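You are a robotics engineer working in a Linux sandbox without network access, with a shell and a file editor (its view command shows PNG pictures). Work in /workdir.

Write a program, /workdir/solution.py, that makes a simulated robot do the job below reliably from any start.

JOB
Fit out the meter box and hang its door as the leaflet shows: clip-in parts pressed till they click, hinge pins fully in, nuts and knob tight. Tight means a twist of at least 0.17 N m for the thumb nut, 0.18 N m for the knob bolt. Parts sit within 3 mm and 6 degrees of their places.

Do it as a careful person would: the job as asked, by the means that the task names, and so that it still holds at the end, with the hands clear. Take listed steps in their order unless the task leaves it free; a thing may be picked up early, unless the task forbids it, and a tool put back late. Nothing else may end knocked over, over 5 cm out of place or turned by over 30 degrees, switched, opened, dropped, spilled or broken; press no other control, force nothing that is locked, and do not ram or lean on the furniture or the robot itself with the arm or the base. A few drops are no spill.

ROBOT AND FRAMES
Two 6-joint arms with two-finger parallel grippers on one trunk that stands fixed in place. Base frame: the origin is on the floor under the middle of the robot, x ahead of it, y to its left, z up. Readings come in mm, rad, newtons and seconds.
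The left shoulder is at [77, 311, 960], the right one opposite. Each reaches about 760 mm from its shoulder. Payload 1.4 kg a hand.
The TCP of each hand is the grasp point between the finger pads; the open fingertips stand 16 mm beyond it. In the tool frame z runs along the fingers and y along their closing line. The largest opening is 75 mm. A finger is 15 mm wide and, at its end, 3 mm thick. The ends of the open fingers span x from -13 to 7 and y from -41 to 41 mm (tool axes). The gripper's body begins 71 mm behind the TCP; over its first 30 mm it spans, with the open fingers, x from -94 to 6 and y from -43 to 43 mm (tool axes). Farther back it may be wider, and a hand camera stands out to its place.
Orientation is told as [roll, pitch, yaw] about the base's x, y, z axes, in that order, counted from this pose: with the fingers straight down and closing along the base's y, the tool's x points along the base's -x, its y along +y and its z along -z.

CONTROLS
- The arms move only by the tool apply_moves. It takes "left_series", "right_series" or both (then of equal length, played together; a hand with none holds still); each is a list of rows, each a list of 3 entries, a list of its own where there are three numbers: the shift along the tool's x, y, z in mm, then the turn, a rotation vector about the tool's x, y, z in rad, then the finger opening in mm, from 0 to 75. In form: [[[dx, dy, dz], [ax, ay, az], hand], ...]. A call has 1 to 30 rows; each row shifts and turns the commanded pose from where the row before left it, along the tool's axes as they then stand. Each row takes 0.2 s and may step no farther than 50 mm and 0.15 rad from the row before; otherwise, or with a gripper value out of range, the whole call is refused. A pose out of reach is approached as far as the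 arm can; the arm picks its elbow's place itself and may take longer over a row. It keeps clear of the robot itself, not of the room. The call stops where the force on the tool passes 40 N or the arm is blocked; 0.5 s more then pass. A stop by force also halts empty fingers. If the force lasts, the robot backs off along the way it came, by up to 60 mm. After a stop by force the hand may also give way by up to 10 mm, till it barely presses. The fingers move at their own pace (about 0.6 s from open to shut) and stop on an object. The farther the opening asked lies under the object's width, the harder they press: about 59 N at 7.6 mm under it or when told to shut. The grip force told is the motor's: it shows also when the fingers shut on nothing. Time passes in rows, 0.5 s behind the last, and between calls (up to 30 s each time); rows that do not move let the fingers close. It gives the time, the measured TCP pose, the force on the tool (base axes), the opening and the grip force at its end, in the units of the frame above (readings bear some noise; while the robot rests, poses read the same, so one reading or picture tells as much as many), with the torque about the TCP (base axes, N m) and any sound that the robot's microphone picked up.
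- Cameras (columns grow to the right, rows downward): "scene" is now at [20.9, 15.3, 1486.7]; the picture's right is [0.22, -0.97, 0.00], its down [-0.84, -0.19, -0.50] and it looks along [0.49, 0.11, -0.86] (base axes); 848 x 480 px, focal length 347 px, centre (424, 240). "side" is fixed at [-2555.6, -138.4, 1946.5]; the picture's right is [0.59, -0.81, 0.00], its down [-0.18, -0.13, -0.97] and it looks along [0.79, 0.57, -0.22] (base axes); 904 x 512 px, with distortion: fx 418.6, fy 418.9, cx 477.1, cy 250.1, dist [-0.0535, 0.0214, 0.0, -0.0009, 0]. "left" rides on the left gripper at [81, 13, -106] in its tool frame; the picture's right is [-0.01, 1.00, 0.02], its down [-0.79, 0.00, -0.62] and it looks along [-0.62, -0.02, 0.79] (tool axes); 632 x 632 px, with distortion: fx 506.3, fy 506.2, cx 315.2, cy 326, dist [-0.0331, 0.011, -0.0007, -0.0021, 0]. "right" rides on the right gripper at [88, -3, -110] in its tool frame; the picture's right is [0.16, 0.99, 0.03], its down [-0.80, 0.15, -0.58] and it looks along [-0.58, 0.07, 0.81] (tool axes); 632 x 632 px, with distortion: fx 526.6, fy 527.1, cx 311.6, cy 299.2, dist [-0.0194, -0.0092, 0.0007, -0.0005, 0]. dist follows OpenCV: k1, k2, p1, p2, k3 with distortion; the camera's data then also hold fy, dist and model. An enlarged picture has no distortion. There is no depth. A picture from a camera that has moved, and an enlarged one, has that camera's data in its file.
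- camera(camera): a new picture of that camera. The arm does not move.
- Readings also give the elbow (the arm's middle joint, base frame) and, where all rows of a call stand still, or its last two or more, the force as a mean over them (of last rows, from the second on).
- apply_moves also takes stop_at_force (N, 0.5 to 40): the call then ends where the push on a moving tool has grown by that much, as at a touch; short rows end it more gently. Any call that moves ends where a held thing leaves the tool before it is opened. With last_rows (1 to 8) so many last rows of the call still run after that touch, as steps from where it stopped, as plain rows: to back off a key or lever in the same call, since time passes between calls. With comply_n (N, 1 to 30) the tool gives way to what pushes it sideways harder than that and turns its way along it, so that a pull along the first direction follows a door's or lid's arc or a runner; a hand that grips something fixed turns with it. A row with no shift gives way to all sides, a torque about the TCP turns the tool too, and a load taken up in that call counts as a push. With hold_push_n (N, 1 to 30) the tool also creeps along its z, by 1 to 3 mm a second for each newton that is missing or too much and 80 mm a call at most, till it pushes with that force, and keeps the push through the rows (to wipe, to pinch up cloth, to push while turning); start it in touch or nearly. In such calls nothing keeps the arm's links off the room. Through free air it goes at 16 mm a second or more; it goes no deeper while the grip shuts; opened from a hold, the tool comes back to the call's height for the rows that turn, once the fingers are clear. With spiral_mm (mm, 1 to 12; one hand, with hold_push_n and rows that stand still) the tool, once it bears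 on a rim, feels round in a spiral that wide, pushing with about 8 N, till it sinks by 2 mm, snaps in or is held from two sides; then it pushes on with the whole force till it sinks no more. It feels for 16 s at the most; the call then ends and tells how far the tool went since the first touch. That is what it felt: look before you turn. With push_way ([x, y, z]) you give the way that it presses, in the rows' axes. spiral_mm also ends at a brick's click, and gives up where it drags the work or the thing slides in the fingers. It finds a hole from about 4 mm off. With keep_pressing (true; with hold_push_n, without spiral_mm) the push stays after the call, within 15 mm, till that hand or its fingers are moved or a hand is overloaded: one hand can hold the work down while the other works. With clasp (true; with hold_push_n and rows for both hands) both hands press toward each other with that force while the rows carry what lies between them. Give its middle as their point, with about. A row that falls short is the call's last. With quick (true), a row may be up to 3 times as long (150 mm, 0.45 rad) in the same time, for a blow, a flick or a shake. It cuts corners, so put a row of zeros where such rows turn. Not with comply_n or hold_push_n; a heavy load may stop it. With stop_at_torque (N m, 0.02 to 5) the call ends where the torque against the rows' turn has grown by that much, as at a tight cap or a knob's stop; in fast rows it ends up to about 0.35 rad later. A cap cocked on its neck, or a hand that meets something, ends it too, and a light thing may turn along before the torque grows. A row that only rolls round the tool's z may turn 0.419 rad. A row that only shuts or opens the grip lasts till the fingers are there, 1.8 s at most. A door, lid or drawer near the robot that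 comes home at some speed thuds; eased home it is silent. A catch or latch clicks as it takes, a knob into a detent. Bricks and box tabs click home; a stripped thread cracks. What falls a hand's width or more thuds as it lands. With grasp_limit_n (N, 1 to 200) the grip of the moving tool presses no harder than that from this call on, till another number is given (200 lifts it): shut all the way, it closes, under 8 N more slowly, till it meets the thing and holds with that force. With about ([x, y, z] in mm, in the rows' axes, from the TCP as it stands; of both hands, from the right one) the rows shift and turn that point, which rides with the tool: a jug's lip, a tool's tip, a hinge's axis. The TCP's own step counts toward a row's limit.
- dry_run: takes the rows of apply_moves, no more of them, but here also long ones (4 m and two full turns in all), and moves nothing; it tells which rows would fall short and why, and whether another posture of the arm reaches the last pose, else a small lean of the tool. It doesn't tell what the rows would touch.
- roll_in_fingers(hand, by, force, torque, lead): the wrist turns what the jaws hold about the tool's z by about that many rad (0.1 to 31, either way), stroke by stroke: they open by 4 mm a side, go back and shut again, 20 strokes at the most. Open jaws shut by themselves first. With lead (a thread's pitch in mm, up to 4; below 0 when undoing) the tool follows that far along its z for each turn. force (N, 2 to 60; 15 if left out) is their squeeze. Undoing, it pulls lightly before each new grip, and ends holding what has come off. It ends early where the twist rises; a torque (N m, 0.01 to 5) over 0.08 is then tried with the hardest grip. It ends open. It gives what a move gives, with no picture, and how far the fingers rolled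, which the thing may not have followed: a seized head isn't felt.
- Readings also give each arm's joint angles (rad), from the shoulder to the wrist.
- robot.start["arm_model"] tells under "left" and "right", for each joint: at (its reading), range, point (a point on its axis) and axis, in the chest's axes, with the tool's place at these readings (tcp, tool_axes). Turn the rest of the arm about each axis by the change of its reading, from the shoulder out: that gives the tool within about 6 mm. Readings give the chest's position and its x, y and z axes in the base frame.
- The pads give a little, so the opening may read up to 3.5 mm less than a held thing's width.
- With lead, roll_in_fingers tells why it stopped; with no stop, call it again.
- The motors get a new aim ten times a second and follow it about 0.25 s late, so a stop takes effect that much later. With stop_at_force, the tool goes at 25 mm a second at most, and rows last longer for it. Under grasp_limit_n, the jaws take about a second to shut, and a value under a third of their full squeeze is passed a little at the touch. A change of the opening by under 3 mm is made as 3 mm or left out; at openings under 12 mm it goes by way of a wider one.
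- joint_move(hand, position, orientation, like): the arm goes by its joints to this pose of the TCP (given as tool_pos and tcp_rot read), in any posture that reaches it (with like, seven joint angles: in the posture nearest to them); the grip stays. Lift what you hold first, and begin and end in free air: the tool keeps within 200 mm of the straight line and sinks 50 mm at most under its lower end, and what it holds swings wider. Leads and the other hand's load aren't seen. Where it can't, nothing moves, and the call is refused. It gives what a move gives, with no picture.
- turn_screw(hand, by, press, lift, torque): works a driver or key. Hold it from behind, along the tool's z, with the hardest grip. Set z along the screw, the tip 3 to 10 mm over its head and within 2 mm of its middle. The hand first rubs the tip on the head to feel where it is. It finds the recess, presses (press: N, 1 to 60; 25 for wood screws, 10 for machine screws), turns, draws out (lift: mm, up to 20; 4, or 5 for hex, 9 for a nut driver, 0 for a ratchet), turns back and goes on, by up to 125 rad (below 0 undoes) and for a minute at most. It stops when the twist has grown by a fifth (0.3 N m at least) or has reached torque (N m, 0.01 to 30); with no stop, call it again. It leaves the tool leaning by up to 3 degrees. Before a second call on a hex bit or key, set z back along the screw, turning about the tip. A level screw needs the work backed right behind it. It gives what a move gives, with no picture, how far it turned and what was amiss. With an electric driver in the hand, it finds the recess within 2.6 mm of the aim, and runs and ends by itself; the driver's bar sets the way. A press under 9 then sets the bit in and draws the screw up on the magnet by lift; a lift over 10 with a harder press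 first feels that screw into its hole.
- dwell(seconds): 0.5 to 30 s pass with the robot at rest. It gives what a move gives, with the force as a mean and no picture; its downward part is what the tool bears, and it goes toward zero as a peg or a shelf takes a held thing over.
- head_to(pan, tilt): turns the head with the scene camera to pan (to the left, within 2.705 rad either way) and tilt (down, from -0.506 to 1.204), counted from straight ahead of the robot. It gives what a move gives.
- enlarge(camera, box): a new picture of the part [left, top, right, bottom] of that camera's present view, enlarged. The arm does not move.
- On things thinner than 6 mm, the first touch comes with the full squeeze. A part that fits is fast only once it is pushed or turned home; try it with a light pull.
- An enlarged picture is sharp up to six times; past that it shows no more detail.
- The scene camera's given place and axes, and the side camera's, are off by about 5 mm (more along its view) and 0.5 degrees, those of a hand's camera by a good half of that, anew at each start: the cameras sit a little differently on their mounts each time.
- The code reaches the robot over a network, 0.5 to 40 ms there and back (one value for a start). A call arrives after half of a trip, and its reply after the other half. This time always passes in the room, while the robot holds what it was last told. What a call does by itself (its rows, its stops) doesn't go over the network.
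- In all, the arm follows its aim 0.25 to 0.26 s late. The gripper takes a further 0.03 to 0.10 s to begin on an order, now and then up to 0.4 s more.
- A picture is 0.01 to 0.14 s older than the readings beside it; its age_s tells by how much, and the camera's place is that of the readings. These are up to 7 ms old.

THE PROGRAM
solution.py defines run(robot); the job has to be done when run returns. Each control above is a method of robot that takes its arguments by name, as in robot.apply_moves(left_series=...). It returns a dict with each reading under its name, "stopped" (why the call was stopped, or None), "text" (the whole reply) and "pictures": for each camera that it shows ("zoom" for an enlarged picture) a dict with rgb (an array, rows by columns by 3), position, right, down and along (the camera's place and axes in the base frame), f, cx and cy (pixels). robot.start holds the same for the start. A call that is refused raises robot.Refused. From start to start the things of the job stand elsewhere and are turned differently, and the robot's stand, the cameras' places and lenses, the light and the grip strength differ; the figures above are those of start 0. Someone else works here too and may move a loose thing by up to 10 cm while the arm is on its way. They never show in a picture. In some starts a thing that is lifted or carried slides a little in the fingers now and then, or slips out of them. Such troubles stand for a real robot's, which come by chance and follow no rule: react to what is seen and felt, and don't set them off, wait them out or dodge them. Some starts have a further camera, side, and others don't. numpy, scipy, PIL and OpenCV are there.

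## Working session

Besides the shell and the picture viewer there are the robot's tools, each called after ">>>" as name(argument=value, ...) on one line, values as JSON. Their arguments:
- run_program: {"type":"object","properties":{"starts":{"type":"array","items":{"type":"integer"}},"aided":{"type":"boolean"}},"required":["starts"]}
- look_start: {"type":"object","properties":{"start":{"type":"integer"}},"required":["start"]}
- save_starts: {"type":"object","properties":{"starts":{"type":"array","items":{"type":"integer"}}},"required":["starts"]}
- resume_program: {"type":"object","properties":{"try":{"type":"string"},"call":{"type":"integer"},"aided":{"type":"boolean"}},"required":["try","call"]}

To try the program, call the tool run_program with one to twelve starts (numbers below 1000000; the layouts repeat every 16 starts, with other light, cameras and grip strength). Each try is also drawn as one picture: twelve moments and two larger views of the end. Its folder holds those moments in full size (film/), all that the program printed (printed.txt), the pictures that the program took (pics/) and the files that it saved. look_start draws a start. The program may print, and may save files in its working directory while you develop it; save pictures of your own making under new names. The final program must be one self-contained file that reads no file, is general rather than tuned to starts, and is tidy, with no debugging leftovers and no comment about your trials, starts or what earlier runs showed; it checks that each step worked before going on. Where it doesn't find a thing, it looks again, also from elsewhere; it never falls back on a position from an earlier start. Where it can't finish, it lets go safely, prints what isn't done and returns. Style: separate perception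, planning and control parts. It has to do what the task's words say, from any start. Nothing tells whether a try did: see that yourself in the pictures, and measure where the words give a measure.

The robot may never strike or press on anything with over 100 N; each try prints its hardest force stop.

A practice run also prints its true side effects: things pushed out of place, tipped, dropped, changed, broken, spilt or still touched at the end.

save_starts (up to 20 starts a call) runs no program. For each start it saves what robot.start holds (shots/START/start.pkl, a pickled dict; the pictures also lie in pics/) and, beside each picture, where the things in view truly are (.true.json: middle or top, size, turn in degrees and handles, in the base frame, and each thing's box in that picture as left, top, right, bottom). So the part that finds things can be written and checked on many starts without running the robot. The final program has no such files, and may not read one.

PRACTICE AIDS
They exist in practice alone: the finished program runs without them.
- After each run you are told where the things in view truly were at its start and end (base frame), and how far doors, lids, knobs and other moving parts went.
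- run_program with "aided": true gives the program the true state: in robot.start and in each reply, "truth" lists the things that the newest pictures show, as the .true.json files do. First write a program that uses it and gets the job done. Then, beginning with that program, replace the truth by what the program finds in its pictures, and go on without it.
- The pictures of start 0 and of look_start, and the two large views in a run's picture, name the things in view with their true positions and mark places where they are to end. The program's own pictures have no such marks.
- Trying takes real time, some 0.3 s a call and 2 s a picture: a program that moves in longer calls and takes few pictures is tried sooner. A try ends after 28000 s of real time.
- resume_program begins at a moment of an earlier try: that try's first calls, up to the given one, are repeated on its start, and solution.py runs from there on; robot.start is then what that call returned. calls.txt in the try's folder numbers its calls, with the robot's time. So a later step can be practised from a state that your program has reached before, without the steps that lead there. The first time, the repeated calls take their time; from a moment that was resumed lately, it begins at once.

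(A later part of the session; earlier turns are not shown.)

```bash
cd /workdir && cat src/b_solids.py src/d_fitting.py
```

```text
# ======================================================================================
# Solid models: things are unions of convex pieces, with flat marks drawn on them.
# ======================================================================================

class Piece:
    """A convex solid between two polygons of equal corner count, counter-clockwise from above."""

    def __init__(self, foot, top, colour, smooth=False, bevel=0.0, weight=1.0):
        self.corners = np.vstack([foot, top]).astype(float)
        self.colour, self.smooth, self.bevel, self.weight = colour, smooth, bevel, weight
        n = self.sides = len(foot)
        self.faces = [[i, (i + 1) % n, n + (i + 1) % n, n + i] for i in range(n)]
        self.faces += [list(range(n - 1, -1, -1)), list(range(n, 2 * n))]
        areas = [cross(self.corners[f], np.roll(self.corners[f], -1, 0)).sum(0) for f in self.faces]
        centres = np.array([self.corners[f].mean(0) for f in self.faces])
        normals = unit(areas)
        normals *= np.sign(np.sum(normals * (centres - self.corners.mean(0)), 1))[:, None]
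        self.planes = np.column_stack([normals, -np.sum(normals * centres, 1)])

    def edges(self):
        """Each edge as its two corners, its two faces and whether it shows only in outline."""
        n = self.sides
        for i in range(n):
            j = (i + 1) % n
            yield i, j, i, n, False
            yield n + i, n + j, i, n + 1, False
            yield j, n + j, i, j, self.smooth

    def moved(self, t):
        corners = apply(t, self.corners)
        return Piece(corners[:self.sides], corners[self.sides:], self.colour, self.smooth, self.bevel, self.weight)


class Mark:
    """A label or a hole's mouth: a flat polygon, seen from the side on which it runs counter-clockwise."""

    def __init__(self, corners, colour, weight=1.0):
        self.corners, self.colour, self.weight = np.asarray(corners, float), colour, weight
        self.normal = unit(cross(self.corners, np.roll(self.corners, -1, 0)).sum(0))

    def moved(self, t):
        return Mark(apply(t, self.corners), self.colour, self.weight)


def span(extent):
    return (-extent / 2, extent / 2) if np.isscalar(extent) else tuple(sorted(extent))


def rectangle(x, y, z):
    (x0, x1), (y0, y1) = span(x), span(y)
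    return np.array([[x0, y0, z], [x1, y0, z], [x1, y1, z], [x0, y1, z]], float)


def circle(radius, z, at=(0, 0), sides=20):
    angle = (np.arange(sides) + 0.5) * 2 * math.pi / sides
    return np.column_stack([at[0] + radius * np.cos(angle), at[1] + radius * np.sin(angle), np.full(sides, z)])


def block(x, y, z, colour, **looks):
    """A cuboid; x and y are either a range or a width about zero."""
    return Piece(rectangle(x, y, z[0]), rectangle(x, y, z[1]), colour, **looks)


def drum(radius, z, colour, at=(0, 0), sides=20, smooth=True, **looks):
    """An upright cylinder or prism; with two radii, a cone's stump."""
    lower, upper = (radius, radius) if np.isscalar(radius) else radius
    return Piece(circle(lower, z[0], at, sides), circle(upper, z[1], at, sides), colour, smooth, **looks)


def fence(at, size, wall, z, colour, **looks):
    """Four walls round an opening of the given size."""
    (x0, x1), (y0, y1) = np.add(span(size[0]), at[0]), np.add(span(size[1]), at[1])
    return [block((x0 - wall, x1 + wall), (y0 - wall, y0), z, colour, **looks),
            block((x0 - wall, x1 + wall), (y1, y1 + wall), z, colour, **looks),
            block((x0 - wall, x0), (y0, y1), z, colour, **looks),
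            block((x1, x1 + wall), (y0, y1), z, colour, **looks)]


class Shape:
    """Pieces and marks, with points sampled along those of their edges that can be seen."""

    def __init__(self, items, spacing=2.0):
        self.pieces = [item for item in items if isinstance(item, Piece)]
        self.marks = [item for item in items if isinstance(item, Mark)]
        self.planes = np.vstack([p.planes for p in self.pieces])
        self.first_plane = np.cumsum([0] + [len(p.planes) for p in self.pieces])[:-1]
        self.corners = np.vstack([item.corners for item in self.pieces + self.marks])
        self.low, self.high = self.corners.min(0), self.corners.max(0)
        self.middle = (self.low + self.high) / 2
        self.radius = float(np.linalg.norm(self.corners - self.middle, axis=1).max())
        if spacing:
            self._sample_edges(spacing)

    def distances(self, points):
        """Signed distance (a lower bound) from each point to each piece."""
        heights = points @ self.planes[:, :3].T + self.planes[:, 3]
        return np.maximum.reduceat(heights, self.first_plane, axis=-1)

    def blocks(self, points, eye):
        """Which of the points the shape hides from the eye."""
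        hidden = np.zeros(len(points), bool)
        offset = self.middle - points
        ahead = np.maximum(np.sum(offset * unit(eye - points), 1), 0)
        near = np.flatnonzero(np.sum(offset ** 2, 1) - ahead ** 2 < self.radius ** 2 + 1)
        if len(near):
            start = (self.planes[:, :3] @ points[near].T + (self.planes[:, 3:] + 0.02)).astype(np.float32)
            climb = (self.planes[:, :3] @ eye + self.planes[:, 3]).astype(np.float32)[:, None] - start
            meet = -start / np.where(np.abs(climb) < 1e-6, np.float32(1e-6), climb)
            enter, leave = meet * (climb < 0), np.where(climb < 0, np.float32(1), meet)
            for piece, first in zip(self.pieces, self.first_plane):
                own = slice(first, first + len(piece.planes))
                hidden[near] |= np.maximum(enter[own].max(0), 0) < np.minimum(leave[own].min(0), 1)
        return hidden

    def _sample_edges(self, spacing):
        rows, first = [], 0
        for item in self.pieces + self.marks:
            n = len(item.corners)
            if isinstance(item, Mark):
                edges = [(i, (i + 1) % n, item.normal, item.normal, False, 0.0) for i in range(n)]
            else:
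                edges = [(a, b, item.planes[f, :3], item.planes[g, :3], smooth, item.bevel)
                         for a, b, f, g, smooth in item.edges()]
            for a, b, normal_a, normal_b, smooth, bevel in edges:
                length = norm(item.corners[a] - item.corners[b])
                count = max(1, round(length / spacing))
                weight = item.weight * min(1.0, 2 * length / spacing)
                rows += [(first + a, first + b, (k + 0.5) / count, *normal_a, *normal_b, smooth, bevel, weight)
                         for k in range(count) if weight and bevel < length * min(k + 0.5, count - k - 0.5) / count]
            first += n
        rows = np.array(rows, float)
        ends, share = rows[:, :2].astype(int), rows[:, 2:3]
        points = self.corners[ends[:, 0]] * (1 - share) + self.corners[ends[:, 1]] * share
        keep, creases = self._real_edges(points, rows[:, 3:6], rows[:, 6:9])
        self.ends, self.share, self.points = ends[keep], share[keep], points[keep]
        self.tangents = unit(self.corners[self.ends[:, 1]] - self.corners[self.ends[:, 0]])
        self.normal_a, self.normal_b = rows[keep, 3:6], rows[keep, 6:9]
        self.smooth, self.bevel, self.weight = rows[keep, 9] > 0, rows[keep, 10], rows[keep, 11]
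        self.crease = creases[keep]

    def _real_edges(self, points, normal_a, normal_b):
        """Drops edges that are buried, or that only join flush faces of one colour; flags inside corners."""
        cosine = np.sum(normal_a * normal_b, 1, keepdims=True)
        along_a, along_b = unit(cosine * normal_a - normal_b), unit(cosine * normal_b - normal_a)
        colours = np.array([p.colour for p in self.pieces] + [""])

        def colour_at(offset):
            distances = self.distances(points + offset)
            return colours[np.where(distances.min(1) < 0, distances.argmin(1), -1)]

        own = colour_at(-0.03 * (normal_a + normal_b))
        on_a, on_b = colour_at(0.1 * along_a + 0.01 * normal_a), colour_at(0.1 * along_b + 0.01 * normal_b)
        covered = (on_a != "")[:, None]
        beyond, outward = np.where(covered, -along_b, -along_a), np.where(covered, normal_b, normal_a)
        under, over = colour_at(0.1 * beyond - 0.01 * outward), colour_at(0.1 * beyond + 0.01 * outward)
        joint = (on_a != "") != (on_b != "")
        mark = cosine[:, 0] > 0.9999
        keep = mark | ~((on_a != "") & (on_b != "") | joint & (under == own) & (over == ""))
        return keep, joint & (over != "") & ~mark


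class Body:
    """A shape at a pose and scale."""

    def __init__(self, shape, place, scale=1.0):
        self.shape, self.pose, self.scale = shape, place, scale

    def at(self, place):
        return Body(self.shape, place, self.scale)

    def world(self, points):
        return apply(self.pose, np.asarray(points, float) * self.scale)

    def place(self, local):
        """The pose in the room of a pose given in the shape's own measures."""
        return pose(self.world(local[:3, 3]), self.pose[:3, :3] @ local[:3, :3])

    def local(self, points):
        return (np.asarray(points, float) - self.pose[:3, 3]) @ self.pose[:3, :3] / self.scale

    @property
    def middle(self):
        return self.world(self.shape.middle)

    @property
    def radius(self):
        return self.shape.radius * self.scale

    @property
    def corners(self):
        return self.world(self.shape.corners)

    def distance(self, points):
        return self.shape.distances(self.local(points)).min(-1) * self.scale

    def hides(self, points, eye):
        return self.shape.blocks(self.local(points), self.local(eye))

    def visible_edges(self, eye, limit=math.inf):
        """Indices, positions and weights of the edge samples that show from the eye."""
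        s = self.shape
        eye = self.local(eye)
        rays = unit(eye - s.points)
        face_a, face_b = np.sum(rays * s.normal_a, 1), np.sum(rays * s.normal_b, 1)
        outline = ((face_a > 0) != (face_b > 0)) & ~s.crease
        index = np.flatnonzero(np.where(s.smooth, outline, np.maximum(face_a, face_b) > 0.03))
        index = index[thin_out(len(index), limit)]
        index = index[~s.blocks(s.points[index], eye)]
        both = s.normal_a[index] + s.normal_b[index]
        across = unit(cross(rays[index], s.tangents[index]))
        across *= np.sign(np.sum(across * both, 1))[:, None]
        bulge = np.where(outline[index, None], across, unit(both)) - both
        points = s.points[index] + (s.bevel * ~s.crease)[index, None] * bulge
        soft = (s.bevel[index] > 0) & ~outline[index]
        return index, self.world(points), s.weight[index] * np.where(soft | s.crease[index], 0.4, 1.0)



def paint(canvas, points, value):
    """Fills the convex outline of some points, given in pixels."""
    outline = cv2.convexHull(np.rint(np.clip(points, -1e4, 1e4) * 8).astype(np.int32))
    cv2.fillConvexPoly(canvas, outline, value, cv2.LINE_4, 3)


def layers(bodies, marks=False):
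    """The bodies' pieces with their corners in the room, the lowest first."""
    items = [(item, body.world(item.corners)) for body in bodies
             for item in body.shape.pieces + (body.shape.marks if marks else [])]
    return sorted(items, key=lambda pair: round(pair[1][:, 2].max() + 0.5 * isinstance(pair[0], Mark), 2))


class Relief:
    """The height of whatever is uppermost, on a millimetre grid over the bench."""

    CORNER, SIZE = np.array([100, -800]), (900, 1700)

    def __init__(self, bench, bodies):
        self.bench = bench
        heights = np.zeros(self.SIZE, np.int16)
        for _, corners in layers(bodies):
            paint(heights, (corners[:, :2] - self.CORNER)[:, ::-1], round(10 * (corners[:, 2].max() - bench)))
        self._grown = {0: heights}

    def grown(self, margin):
        """The heights with everything widened (or narrowed) by a whole number of millimetres."""
        if margin not in self._grown:
            nearest = max(m for m in self._grown if 0 <= m <= max(margin, 0))
            change, steps = cv2.dilate if margin > 0 else cv2.erode, abs(margin - nearest)
            square = round(0.41 * abs(margin)) - round(0.41 * nearest)
            cross = cv2.getStructuringElement(cv2.MORPH_CROSS, (3, 3))
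            self._grown[margin] = change(change(self._grown[nearest], None, iterations=square), cross,
                                         iterations=steps - square)
        return self._grown[margin]

    def cells(self, points):
        row = np.clip(points[..., 0] + (0.5 - self.CORNER[0]), 0, self.SIZE[0] - 1).astype(np.int32)
        column = np.clip(points[..., 1] + (0.5 - self.CORNER[1]), 0, self.SIZE[1] - 1).astype(np.int32)
        return row * self.SIZE[1] + column

    def height(self, points, margin=0):
        return self.bench + self.grown(margin).ravel()[self.cells(np.asarray(points))] / 10

# ======================================================================================
# Perception, part 1: fitting solid models to the edges in pictures.
# ======================================================================================

DIRECTIONS = 8


class View:
    """A picture without distortion, with the pose of its camera (x right, y down, z ahead)."""

    def __init__(self, picture, place=None):
        self.rgb, self.f = picture["rgb"], float(picture["f"])
        self.centre = np.array([picture["cx"], picture["cy"]]) - 0.5
        self.size = np.array(self.rgb.shape[1::-1])
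        if picture.get("dist") is not None:
            wanted = np.array([[self.f, 0, self.centre[0]], [0, self.f, self.centre[1]], [0, 0, 1]])
            lens = wanted.copy()
            lens[1, 1] = picture["fy"]
            maps = cv2.initUndistortRectifyMap(lens, np.array(picture["dist"], float), None, wanted,
                                               self.rgb.shape[1::-1], cv2.CV_32FC1)
            self.rgb = cv2.remap(self.rgb, *maps, cv2.INTER_CUBIC, borderMode=cv2.BORDER_REPLICATE)
        self.pose = camera_pose(picture) if place is None else place
        self.blockers = []

    @property
    def eye(self):
        return self.pose[:3, 3]

    def move_to(self, place):
        """Corrects the camera's pose; what rides with the camera goes along."""
        motion, self.pose = place @ inverse(self.pose), place
        self.blockers = [body.at(motion @ body.pose) for body in self.blockers]

    def project(self, points):
        local = (np.asarray(points, float) - self.eye) @ self.pose[:3, :3]
        return local[..., :2] / np.maximum(local[..., 2:], 1e-3) * self.f + self.centre

    def ray(self, pixel):
        flat = (np.asarray(pixel, float) - self.centre) / self.f
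        return unit(np.concatenate([flat, np.ones_like(flat[..., :1])], -1)) @ self.pose[:3, :3].T

    def at_height(self, pixel, z):
        ray = self.ray(pixel)
        return self.eye + ray * (z - self.eye[2]) / ray[..., 2:]

    def shows(self, pixels, border=4):
        return ((pixels > border) & (pixels < self.size - 1 - border)).all(-1)

    def pixels_per_mm(self, point):
        return self.f / max((point - self.eye) @ self.pose[:3, 2], 1.0)

    def area(self, body):
        return cv2.contourArea(cv2.convexHull(self.project(body.corners).astype(np.float32)))

    def reduced(self, factor):
        size = self.size // factor
        rgb = cv2.resize(self.rgb[:size[1] * factor, :size[0] * factor], size.tolist(), interpolation=cv2.INTER_AREA)
        cx, cy = (self.centre + 0.5) / factor
        return View({"rgb": rgb, "f": self.f / factor, "cx": cx, "cy": cy}, self.pose)

    def tensor(self):
        """Products of the colour gradient's components, relative to the brightness round about."""
        image = cv2.GaussianBlur(self.rgb.astype(np.float32), (0, 0), 0.7)
        gx, gy = cv2.Sobel(image, -1, 1, 0, scale=0.125), cv2.Sobel(image, -1, 0, 1, scale=0.125)
        total = np.ones((1, 3))
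        light = (cv2.blur(cv2.transform(image, total / 3), (25, 25)) + 30) ** 2
        return cv2.merge([cv2.transform(p, total) / light for p in (gx * gx, gx * gy, gy * gy)])

    def edge_maps(self):
        """For each of a few directions: how good an edge of that direction lies close to each pixel."""
        maps = []
        for angle in np.arange(DIRECTIONS) * math.pi / DIRECTIONS:
            c, s = math.cos(angle), math.sin(angle)
            across = cv2.transform(self.tensor, 5 * np.array([[c * c, 2 * c * s, s * s]]) - [4, 0, 4])
            strength = np.maximum(np.sqrt(np.maximum(across, 0)) - 0.01, 0)
            maps.append(cv2.GaussianBlur(cv2.dilate(strength / (strength + 0.04), None), (0, 0), 0.8))
        return np.array(maps) - 0.5 * np.mean(maps, 0)

    def edge_profiles(self, pixels, normals, reach):
        """Along each normal, pixel by pixel: how good an edge peaks there (0 to 1), and its exact offset."""
        steps = np.arange(-reach - 1, reach + 2, dtype=np.float32)
        tangents = normals[:, ::-1] * [1, -1]
        line = pixels[:, None] + normals[:, None] * steps[:, None]
        t = sum(cv2.remap(self.tensor, (line + side * tangents[:, None]).astype(np.float32), None,
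                          cv2.INTER_LINEAR, borderMode=cv2.BORDER_REPLICATE) for side in (-2, 0, 2)) / 3
        nx, ny = normals[:, :1].astype(np.float32), normals[:, 1:].astype(np.float32)
        across = np.maximum(t[..., 0] * nx * nx + 2 * t[..., 1] * nx * ny + t[..., 2] * ny * ny, 0)
        strength = np.sqrt(np.maximum(across - 5 * (t[..., 0] + t[..., 2] - across), 0))[:, 1:-1]
        slope = np.sqrt(across)
        before, here, after = slope[:, :-2], slope[:, 1:-1], slope[:, 2:]
        peak = (here > before) & (here >= after)
        offsets = steps[1:-1] + peak * 0.5 * (before - after) / np.minimum(before - 2 * here + after, -1e-9)
        strength = np.maximum(strength - 0.004, 0)
        rival = ndimage.maximum_filter1d(here, 9, axis=1)
        return peak * strength / (0.7 * strength + 0.3 * rival + 0.025), offsets


def camera_pose(picture):
    u, _, vt = np.linalg.svd(np.column_stack([picture["right"], picture["down"], picture["along"]]))
    return pose(picture["position"], u @ vt)


def stitch(pictures):
    """Joins enlarged pictures of one camera into one."""
    f = min(p["f"] for p in pictures)
    centres = [np.array([p["cx"], p["cy"]]) for p in pictures]
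    low = np.min([-c * f / p["f"] for p, c in zip(pictures, centres)], 0)
    high = np.max([(p["rgb"].shape[1::-1] - c) * f / p["f"] for p, c in zip(pictures, centres)], 0)
    width, height = np.rint(high - low).astype(int).tolist()
    canvas = np.zeros((height, width, 3), np.uint8)
    for picture, centre in zip(pictures, centres):
        k = f / picture["f"]
        matrix = np.column_stack([k * np.eye(2), k * (-0.5 - centre) - low - 0.5])
        padded = cv2.copyMakeBorder(picture["rgb"], 1, 1, 1, 1, cv2.BORDER_REPLICATE)
        cv2.warpAffine(padded, matrix, (width, height), canvas, borderMode=cv2.BORDER_TRANSPARENT)
    return {**pictures[0], "rgb": canvas, "f": f, "cx": -low[0], "cy": -low[1]}


def spread(shift, turn, axes=None):
    """Square root of a pose's covariance, from its deviations along and about three axes."""
    axes = np.eye(3) if axes is None else axes[:3, :3]
    matrix = np.zeros((6, 6))
    matrix[:3, :3], matrix[3:, 3:] = axes * shift, axes * turn
    return matrix


def twist_pose(twist, pivot):
    """The motion that turns about the pivot by the twist's last three numbers and shifts by its first three."""
    return shifted(turned(np.eye(4), twist[3:], pivot), twist[:3])


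def pose_twist(motion, pivot):
    return np.concatenate([apply(motion, pivot) - pivot, rotvec(motion)])


class EdgeSet:
    """The edge samples of some bodies that one view should show, and how they move with a twist."""

    def __init__(self, view, bodies, blockers, pivot, limit):
        found = [np.zeros((0, 8))]
        for number, body in enumerate(bodies):
            index, points, weights = body.visible_edges(view.eye)
            tangents = body.shape.tangents[index] @ body.pose[:3, :3].T
            found.append(np.column_stack([points, tangents, weights, np.full(len(index), number)]))
        found = np.vstack(found)
        found = found[view.shows(view.project(found[:, :3]))]
        found = found[thin_out(len(found), 2 * limit)]
        for number, other in enumerate([*bodies, *blockers, *view.blockers]):
            found = found[(found[:, 7] == number) | ~other.hides(found[:, :3], view.eye)]
        found = found[thin_out(len(found), limit)]
        self.points, self.weights = found[:, :3], found[:, 6]
        self.pixels = view.project(self.points)
        self.normals = unit(view.project(self.points + 0.1 * found[:, 3:6]) - self.pixels)[:, ::-1] * [-1, 1]
        local = (self.points - view.eye) @ view.pose[:3, :3]
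        depth = -np.sum(self.normals * local[:, :2], 1) / local[:, 2]
        gain = (np.column_stack([self.normals, depth]) * view.f / local[:, 2:]) @ view.pose[:3, :3].T
        self.slopes = np.hstack([gain, cross(self.points - pivot, gain)])


def thin_out(count, limit):
    return np.arange(count) if count <= limit else np.linspace(0, count - 1, limit).astype(int)


class Fit:
    """What `align` found: the motion, the share of edges that agree, and the information about the twist."""

    def __init__(self, twist, pivot, score, information, samples):
        self.twist, self.pivot, self.motion = twist, pivot, twist_pose(twist, pivot)
        self.score, self.information, self.samples = score, information, samples


def _attraction(quality, offsets, width):
    """For each place on each profile: the pull of the best edge near by, and that edge's offset."""
    pull, target = np.zeros_like(quality), offsets.copy()
    count = quality.shape[1]
    reach = min(int(2.2 * width) + 1, count - 1)
    for step in range(-reach, reach + 1):
        source, here = slice(max(step, 0), count + min(step, 0)), slice(max(-step, 0), count + min(-step, 0))
        candidate = quality[:, source] * np.float32(math.exp(-0.5 * (step / width) ** 2))
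        np.copyto(target[:, here], offsets[:, source], where=candidate > pull[:, here])
        np.maximum(pull[:, here], candidate, out=pull[:, here])
    return pull, target


def _descend(slopes, weights, quality, offsets, centre, tries, widths):
    """Iterated edge matching from many first guesses at once, on the linearised problem."""
    count, size = slopes.shape
    reach = quality.shape[1] // 2
    rows = np.arange(count) * quality.shape[1] + reach
    products = (slopes[:, :, None] * slopes[:, None, :]).reshape(count, -1)
    for width in widths:
        pull, target = _attraction(quality, offsets, width)
        for _ in range(3):
            where = rows + np.clip(np.rint(tries @ slopes.T), -reach, reach).astype(int)
            gain = pull.ravel()[where] * (weights * min(1.0, 60 / weights.sum()) / width ** 2)
            matrix = (gain @ products).reshape(-1, size, size) + np.eye(size)
            tries = np.linalg.solve(matrix, ((gain * target.ravel()[where]) @ slopes - centre)[..., None])[..., 0]
        where = rows + np.clip(np.rint(tries @ slopes.T), -reach, reach).astype(int)
        agreement = pull.ravel()[where] * weights
        merit = agreement.sum(1) / weights.sum() - 0.003 * np.sum((tries + centre) ** 2, 1)
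        order = np.argsort(-merit)[:max(1, len(tries) // 2)]
        tries = tries[order]
    return tries[0], agreement[order[0]]


def align(views, bodies, uncertainty, pivot=None, blockers=(), tries=120, limit=500):
    """Finds the one rigid motion of the bodies that lays their edges on those in the views.

    `uncertainty` (6 x n, see `spread`) tells how far the twist about the pivot may be from zero.
    """
    pivot = bodies[0].middle if pivot is None else pivot
    random = np.random.default_rng(0)
    state = np.zeros(uncertainty.shape[1])
    for scatter, count in ((1.2, tries), (0.3, tries // 4), (0.0, 1)):
        motion = twist_pose(uncertainty @ state, pivot)
        moved = [body.at(motion @ body.pose) for body in bodies]
        sets = [EdgeSet(view, moved, blockers, apply(motion, pivot), limit if count == 1 else limit // 2)
                for view in views]
        slopes, weights = np.vstack([s.slopes for s in sets]), np.concatenate([s.weights for s in sets])
        if weights.sum() < 5:
            return Fit(np.zeros(6), pivot, 0.0, np.zeros((6, 6)), 0)
        wander = scatter * float(np.percentile(np.linalg.norm(slopes @ uncertainty, axis=1), 80))
        reach = int(min(2.5 * wander + 6, 150))
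        profiles = [view.edge_profiles(s.pixels, s.normals, reach) for view, s in zip(views, sets) if len(s.pixels)]
        guesses = scatter * random.standard_normal((max(count, 1), len(state)))
        guesses[0] = 0
        widths = [w for w in (12.0, 6.0, 3.0) if w < wander] + [1.8, 1.2]
        step, agreement = _descend(slopes @ uncertainty, weights, np.vstack([p[0] for p in profiles]),
                                   np.vstack([p[1] for p in profiles]), state, guesses, widths)
        state += step
    information = slopes.T @ (slopes * agreement[:, None]) * min(1.0, 60 / weights.sum())
    return Fit(uncertainty @ state, pivot, float(agreement.sum() / weights.sum()), information, len(weights))



def align_widely(view, bodies, uncertainty, pivot, blockers=()):
    """`align` for a large uncertainty: first on a reduced picture, from several starting places."""
    random, coarse = np.random.default_rng(0), view.reduced(2)
    best, best_score = np.eye(4), -1.0
    for attempt in range(10):
        start = twist_pose(uncertainty @ random.standard_normal(uncertainty.shape[1]) * 0.5 * (attempt > 0), pivot)
        for share in (0.7, 0.25):
            fit = align([coarse], [body.at(start @ body.pose) for body in bodies], share * uncertainty, pivot, blockers, 300)
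            start = fit.motion @ start
        if fit.score > best_score:
            best, best_score = start, fit.score
        if best_score > 0.5:
            break
    fit = align([view], [body.at(best @ body.pose) for body in bodies], spread(2.0, 0.008), apply(best, pivot), blockers)
    return Fit(pose_twist(fit.motion @ best, pivot), pivot, fit.score, fit.information, fit.samples)


def slide(view, body, reach):
    """Slides a body level, by up to `reach` pixels, to where its edges agree best: the score and the body."""
    index, points, weights = body.visible_edges(view.eye, 160)
    pixels = view.project(points)
    along = view.project(points + 0.1 * body.shape.tangents[index] @ body.pose[:3, :3].T) - pixels
    direction = np.rint(np.arctan2(along[:, 0], -along[:, 1]) * DIRECTIONS / math.pi).astype(int) % DIRECTIONS
    inside = view.shows(pixels, reach)
    column, row = np.rint(pixels[inside] - reach).astype(int).T
    windows = np.lib.stride_tricks.sliding_window_view(view.edge_maps, (2 * reach + 1,) * 2, (1, 2))
    scores = np.tensordot(weights[inside].astype(np.float32), windows[direction[inside], row, column], 1)
    shift = np.array(np.unravel_index(scores.argmax(), scores.shape))[::-1] - reach
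    middle = view.at_height(view.project(body.middle) + shift, body.middle[2])
    return float(scores.max() / weights.sum()), body.at(shifted(body.pose, middle - body.middle))
```

```bash
cd /workdir && grep -v "sight \|   jig\|   confirm\|File \|^ *\^" runs/030_start0/log.txt | cut -c1-200 | head -130
```

```text
[57 96s]    find case door [(np.float64(0.56), array([596., 364., 776.]))]
[57 96s]    find fuse board [(np.float64(0.61), array([ 664., -270.,  765.]))]
[57 96s]    find electric meter [(0.61, array([ 525., -136.,  773.]))]
[57 96s]    find main switch [(np.float64(0.74), array([ 475., -322.,  764.]))]
[57 96s]    find terminal cover [(0.78, array([ 510., -259.,  763.]))]
[57 96s]    find fuse carrier [(0.66, array([ 441., -225.,  762.])), (0.6, array([410.,  49., 762.])), (0.58, array([ 408., -303.,  762.]))]
[57 96s]    find neutral link [(0.68, array([ 380., -283.,  765.]))]
[57 96s]    find cable grommet [(np.float64(0.75), array([402., 170., 764.])), (np.float64(0.72), array([431., 101., 764.]))]
[57 96s]    find earth grommet [(np.float64(0.8), array([361., 323., 751.]))]
[57 96s]    find thumb nut [(np.float64(0.74), array([359., -51., 750.])), (np.float64(0.66), array([ 428., -110.,  763.]))]
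[57 96s] survey missing []
[59 115s]    part earth grommet 0.82 n130 [-1.  -0.2  1.2] [0.1 0.5 0.6]
[61 118s]    home [-0.4 -1.4 -0.5]
[64 121s]    load 0.61 n90 [-0.2 -0.  -0.4] [-0.   0.7 -0. ] w 18.0
[64 121s] pick earth grommet left 19.9 reads 18.0 lean 7 grip 59.0
[66 123s]    load 0.57 n92 [ 0.  -0.1  0. ] [-0.2 -0.2 -0. ] w 18.0
[66 123s]   off [ 0.2 -1.7 25.6] [-0.   0.  -0.2] lean 8
[71 129s]    part earth grommet 0.82 n130 [-0.2  0.8  0.7] [-0.   0.9  0.6]
[73 135s]    part thumb nut 0.75 n114 [-0.5 -0.7 -0.2] [-0.3  0.2  3.5]
[77 142s]    home [-0.7  0.2  0.3]
[80 145s]    load 0.61 n83 [ 0.4 -0.   0.3] [-0.2  0.3  0. ] w 19.5
[80 145s] pick thumb nut left 21.3 reads 19.5 lean 22 grip 58.7
[82 149s]    load 0.61 n84 [ 0. -0. -0.] [-0.1  0.   0. ] w 19.5
[82 149s]   off [ 1.1  0.5 27.4] [-0.  -0.1 -0.3] lean 23
[87 155s]    part thumb nut 0.68 n102 [ 1.4  0.9 -0.8] [-0.  -0.1  0.1]
[113 203s] CHECKPOINT pulled
[116 215s]    part cable grommet 0.78 n179 [ 0.6 -0.5  0.4] [ 0.7 -1.1  0.6]
[118 218s]    home [-1.2  0.  -0.4]
[121 221s]    load 0.78 n142 [ 0.7  1.2 -0.1] [-0.1 -0.1  0. ] w 23.2
[121 221s] pick cable grommet left 24.3 reads 23.2 lean 9 grip 58.8
[123 227s]    load 0.78 n142 [ 0.1 -0.   0. ] [0.2 0.2 0. ] w 23.0
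[123 227s]   off [ 2.5  0.9 23. ] [-0.  -0.1 -0.1] lean 7
[125 229s]    load 0.75 n142 [0.1 0.  0. ] [-0.1  0.   0. ] w 23.0
[125 229s]   off [-1.9  0.5 10.4] [-0.2  0.2 -0.2] lean 8
[127 231s]    load 0.74 n142 [-0.  0.  0.] [-0.1 -0.1  0. ] w 23.0
[127 231s]   off [-2.7 -3.   5.5] [-0.4  0.6  0. ] lean 8
[129 232s]    load 0.75 n142 [0.1 0.  0. ] [0.1 0.2 0. ] w 23.0
[129 232s]   off [-0.8 -2.1 11.9] [-0.4  0.1 -0.3] lean 8
[131 234s]    load 0.72 n142 [ 0. -0.  0.] [-0.  0.  0.] w 23.0
[131 234s]   off [-0.3 -0.5  3.8] [-0.2  0.4 -0.1] lean 8
[133 236s]    load 0.72 n142 [0. 0. 0.] [0.  0.1 0. ] w 23.0
[133 236s]   off [-0.9 -2.   9. ] [-0.8 -0.1 -0.2] lean 8
[135 238s]    load 0.71 n142 [-0. -0.  0.] [-0.2 -0.2  0. ] w 23.0
[135 238s]   off [-0.  -0.2  1.1] [ 0.2  0.2 -0.2] lean 7
[136 239s]    push 10 [-0.   0.2 -0.5] [-3.2, 1.1, 10.6]
[137 240s]    push 16 [ 0.2 -0.8 -0.7] [2.4, -1.3, 15.0]
[138 242s] NOTE heard: snap
[138 242s]    push 22 [ 0.6 -0.6 -2.7] [-0.1, -2.1, 18.9]
[142 247s] CHECKPOINT 0 cable grommet
[145 255s]    part cable grommet 0.83 n179 [ 0.2 -0.2  1.3] [ 0.8 -0.8  0.4]
[148 261s]    home [-0.7  0.9 -0.9]
[151 263s]    load 0.64 n136 [ 0.8  1.3 -0.3] [ 0.2 -0.2 -0. ] w 23.0
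[151 263s] pick cable grommet left 24.3 reads 23.0 lean 8 grip 59.2
[154 274s]    load 0.63 n138 [0.1 0.  0.1] [-0.3  0.3  0. ] w 23.0
[154 274s]   off [ 2.1 -2.4 20.9] [-0.7 -0.2 -0.4] lean 7
[156 276s]    load 0.67 n136 [-0.1  0.   0. ] [ 0.  -0.2  0. ] w 23.0
[156 276s]   off [ 1.2 -3.5  9.7] [-0.6 -0.1 -0.2] lean 7
[158 278s]    load 0.66 n140 [ 0.  -0.1  0. ] [ 0.4 -0.3  0. ] w 23.0
[158 278s]   off [ 0.  -0.   1.6] [0.1 0.1 0.2] lean 7
[159 279s]    push 10 [ 0.2  1.  -0.6] [-2.1, 0.8, 11.2]
[160 280s]    push 16 [-0.9  0.  -1. ] [-2.7, 1.3, 13.2]
[161 281s]    push 22 [-0.5  1.1 -3.5] [-2.1, 1.2, 22.3]
[162 282s]    push 28 [-1.8  2.2 -5.2] [1.8, -2.3, 24.6]
[163 284s]    push 34 [-3.2  2.7 -9.2] [-1.2, -0.2, 28.4]
[164 285s]    push 40 [ -3.9   3.7 -12.3] [1.4, -3.0, 34.9]
[165 287s] TROUBLE the cable grommet does not click
    return action(*arguments)
    self.press_in(arm, place)
    ~~~~~~~~~~~~~^^^^^^^^^^^^
    raise Trouble(f"the {arm.part.kind.name} does not click")

[193 314s] survey missing []
[196 328s]    part cable grommet 0.81 n176 [ 1.1  2.4 -0.1] [ 0.3 -1.3 -0.4]
[200 337s]    home [-0.   1.2 -1.9]
[203 340s]    load 0.76 n145 [-0.5 -0.   0.2] [ 0.2 -0.2 -0. ] w 23.2
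[203 340s] pick cable grommet left 24.3 reads 23.2 lean 9 grip 58.9
[206 350s]    load 0.60 n145 [0. 0. 0.] [-0.1  0.  -0. ] w 23.2
[206 350s]   off [-0.1 -1.1 17.2] [-0.4  0.3  0. ] lean 7
[208 352s]    load 0.57 n145 [-0. -0.  0.] [-0.  -0.2 -0. ] w 23.2
[208 352s]   off [-0.2 -0.8  4.9] [-0.3 -0.1  0.1] lean 8
[210 354s]    load 0.59 n145 [0. 0. 0.] [-0.3  0.1 -0. ] w 23.2
[210 354s]   off [ 0.5 -0.7  2.1] [-0.3 -0.4 -0.1] lean 8
[211 355s]    push 10 [ 0.1  0.6 -0. ] [3.1, -0.4, 14.3]
[212 356s]    push 16 [ 0.3  1.6 -1.2] [1.5, -0.7, 18.1]
[213 358s]    push 22 [-0.1  1.5 -1.8] [-1.4, 1.1, 19.5]
[214 359s]    push 28 [-1.3  3.5 -5.3] [0.0, -0.8, 28.5]
[215 360s]    push 34 [ -3.7   3.7 -10.1] [-2.9, 1.6, 30.2]
[216 362s] NOTE stops so far: 1, the hardest at 40 N | stopped in row 3 (left hand): the force on the tool passed its limit at 40 N (the readings are from after the stop); the commanded pose is now th
[216 362s] TROUBLE the move was stopped: stopped in row 3 (left hand): the force on the tool passed its limit at 40 N (the readin
    arm.glide(tool, -force * Z, place[:3, 3])
    ~~~~~~~~~^^^^^^^^^^^^^^^^^^^^^^^^^^^^^^^^
    r=f(s,*a,**k)
    self.follow(self.line(goal, *push, **options))
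    ~~~~~~~~~~~^^^^^^^^^^^^^^^^^^^^^^^^^^^^^^^^^^^
    drive({self: path + path[-1:]})
    ~~~~~^^^^^^^^^^^^^^^^^^^^^^^^^^
    play({arm: arm.rows(path) for arm, path in paths.items()}, **options)
    ~~~~^^^^^^^^^^^^^^^^^^^^^^^^^^^^^^^^^^^^^^^^^^^^^^^^^^^^^^^^^^^^^^^^^
    raise Trouble(f"the move was stopped: {reply['stopped']}")

[218 363s] NOTE stops so far: 1, the hardest at 40 N
[219 365s] NOTE stops so far: 1, the hardest at 40 N
[220 371s] NOTE stops so far: 1, the hardest at 40 N
[221 374s] NOTE stops so far: 1, the hardest at 40 N
[222 376s] NOTE stops so far: 1, the hardest at 40 N
[223 377s] NOTE stops so far: 1, the hardest at 40 N
[224 378s] NOTE stops so far: 1, the hardest at 40 N
[225 380s] NOTE stops so far: 1, the hardest at 40 N
[226 386s] NOTE stops so far: 1, the hardest at 40 N
[227 390s] NOTE stops so far: 1, the hardest at 40 N
[245 390s] survey missing []
[246 398s] NOTE stops so far: 1, the hardest at 40 N
[247 404s] NOTE stops so far: 1, the hardest at 40 N
[248 404s]    part cable grommet 0.81 n179 [0.4 1.1 0.2] [ 0.2 -1.1 -0.2]
[249 405s] NOTE stops so far: 1, the hardest at 40 N
[250 406s] NOTE stops so far: 1, the hardest at 40 N
[251 409s] NOTE stops so far: 1, the hardest at 40 N
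[252 411s] NOTE stops so far: 1, the hardest at 40 N
[253 414s] NOTE stops so far: 1, the hardest at 40 N
[254 416s] NOTE stops so far: 1, the hardest at 40 N
[254 416s]    home [-0.8 -0.8 -2.1]
[255 417s] NOTE stops so far: 1, the hardest at 40 N
[256 419s] NOTE stops so far: 1, the hardest at 40 N
[257 419s]    load 0.75 n157 [-0.6  0.1  0.1] [ 0.1 -0.4 -0. ] w 23.5
[257 419s] pick cable grommet left 24.3 reads 23.5 lean 9 grip 59.0
[258 425s] NOTE stops so far: 1, the hardest at 40 N
[259 429s] NOTE stops so far: 1, the hardest at 40 N
[260 429s]    load 0.58 n158 [0. 0. 0.] [-0.2  0.3  0. ] w 23.5
[260 429s]   off [-1.  -1.4 10.9] [-1.1  0.1  0. ] lean 8
[261 430s] NOTE stops so far: 1, the hardest at 40 N
```

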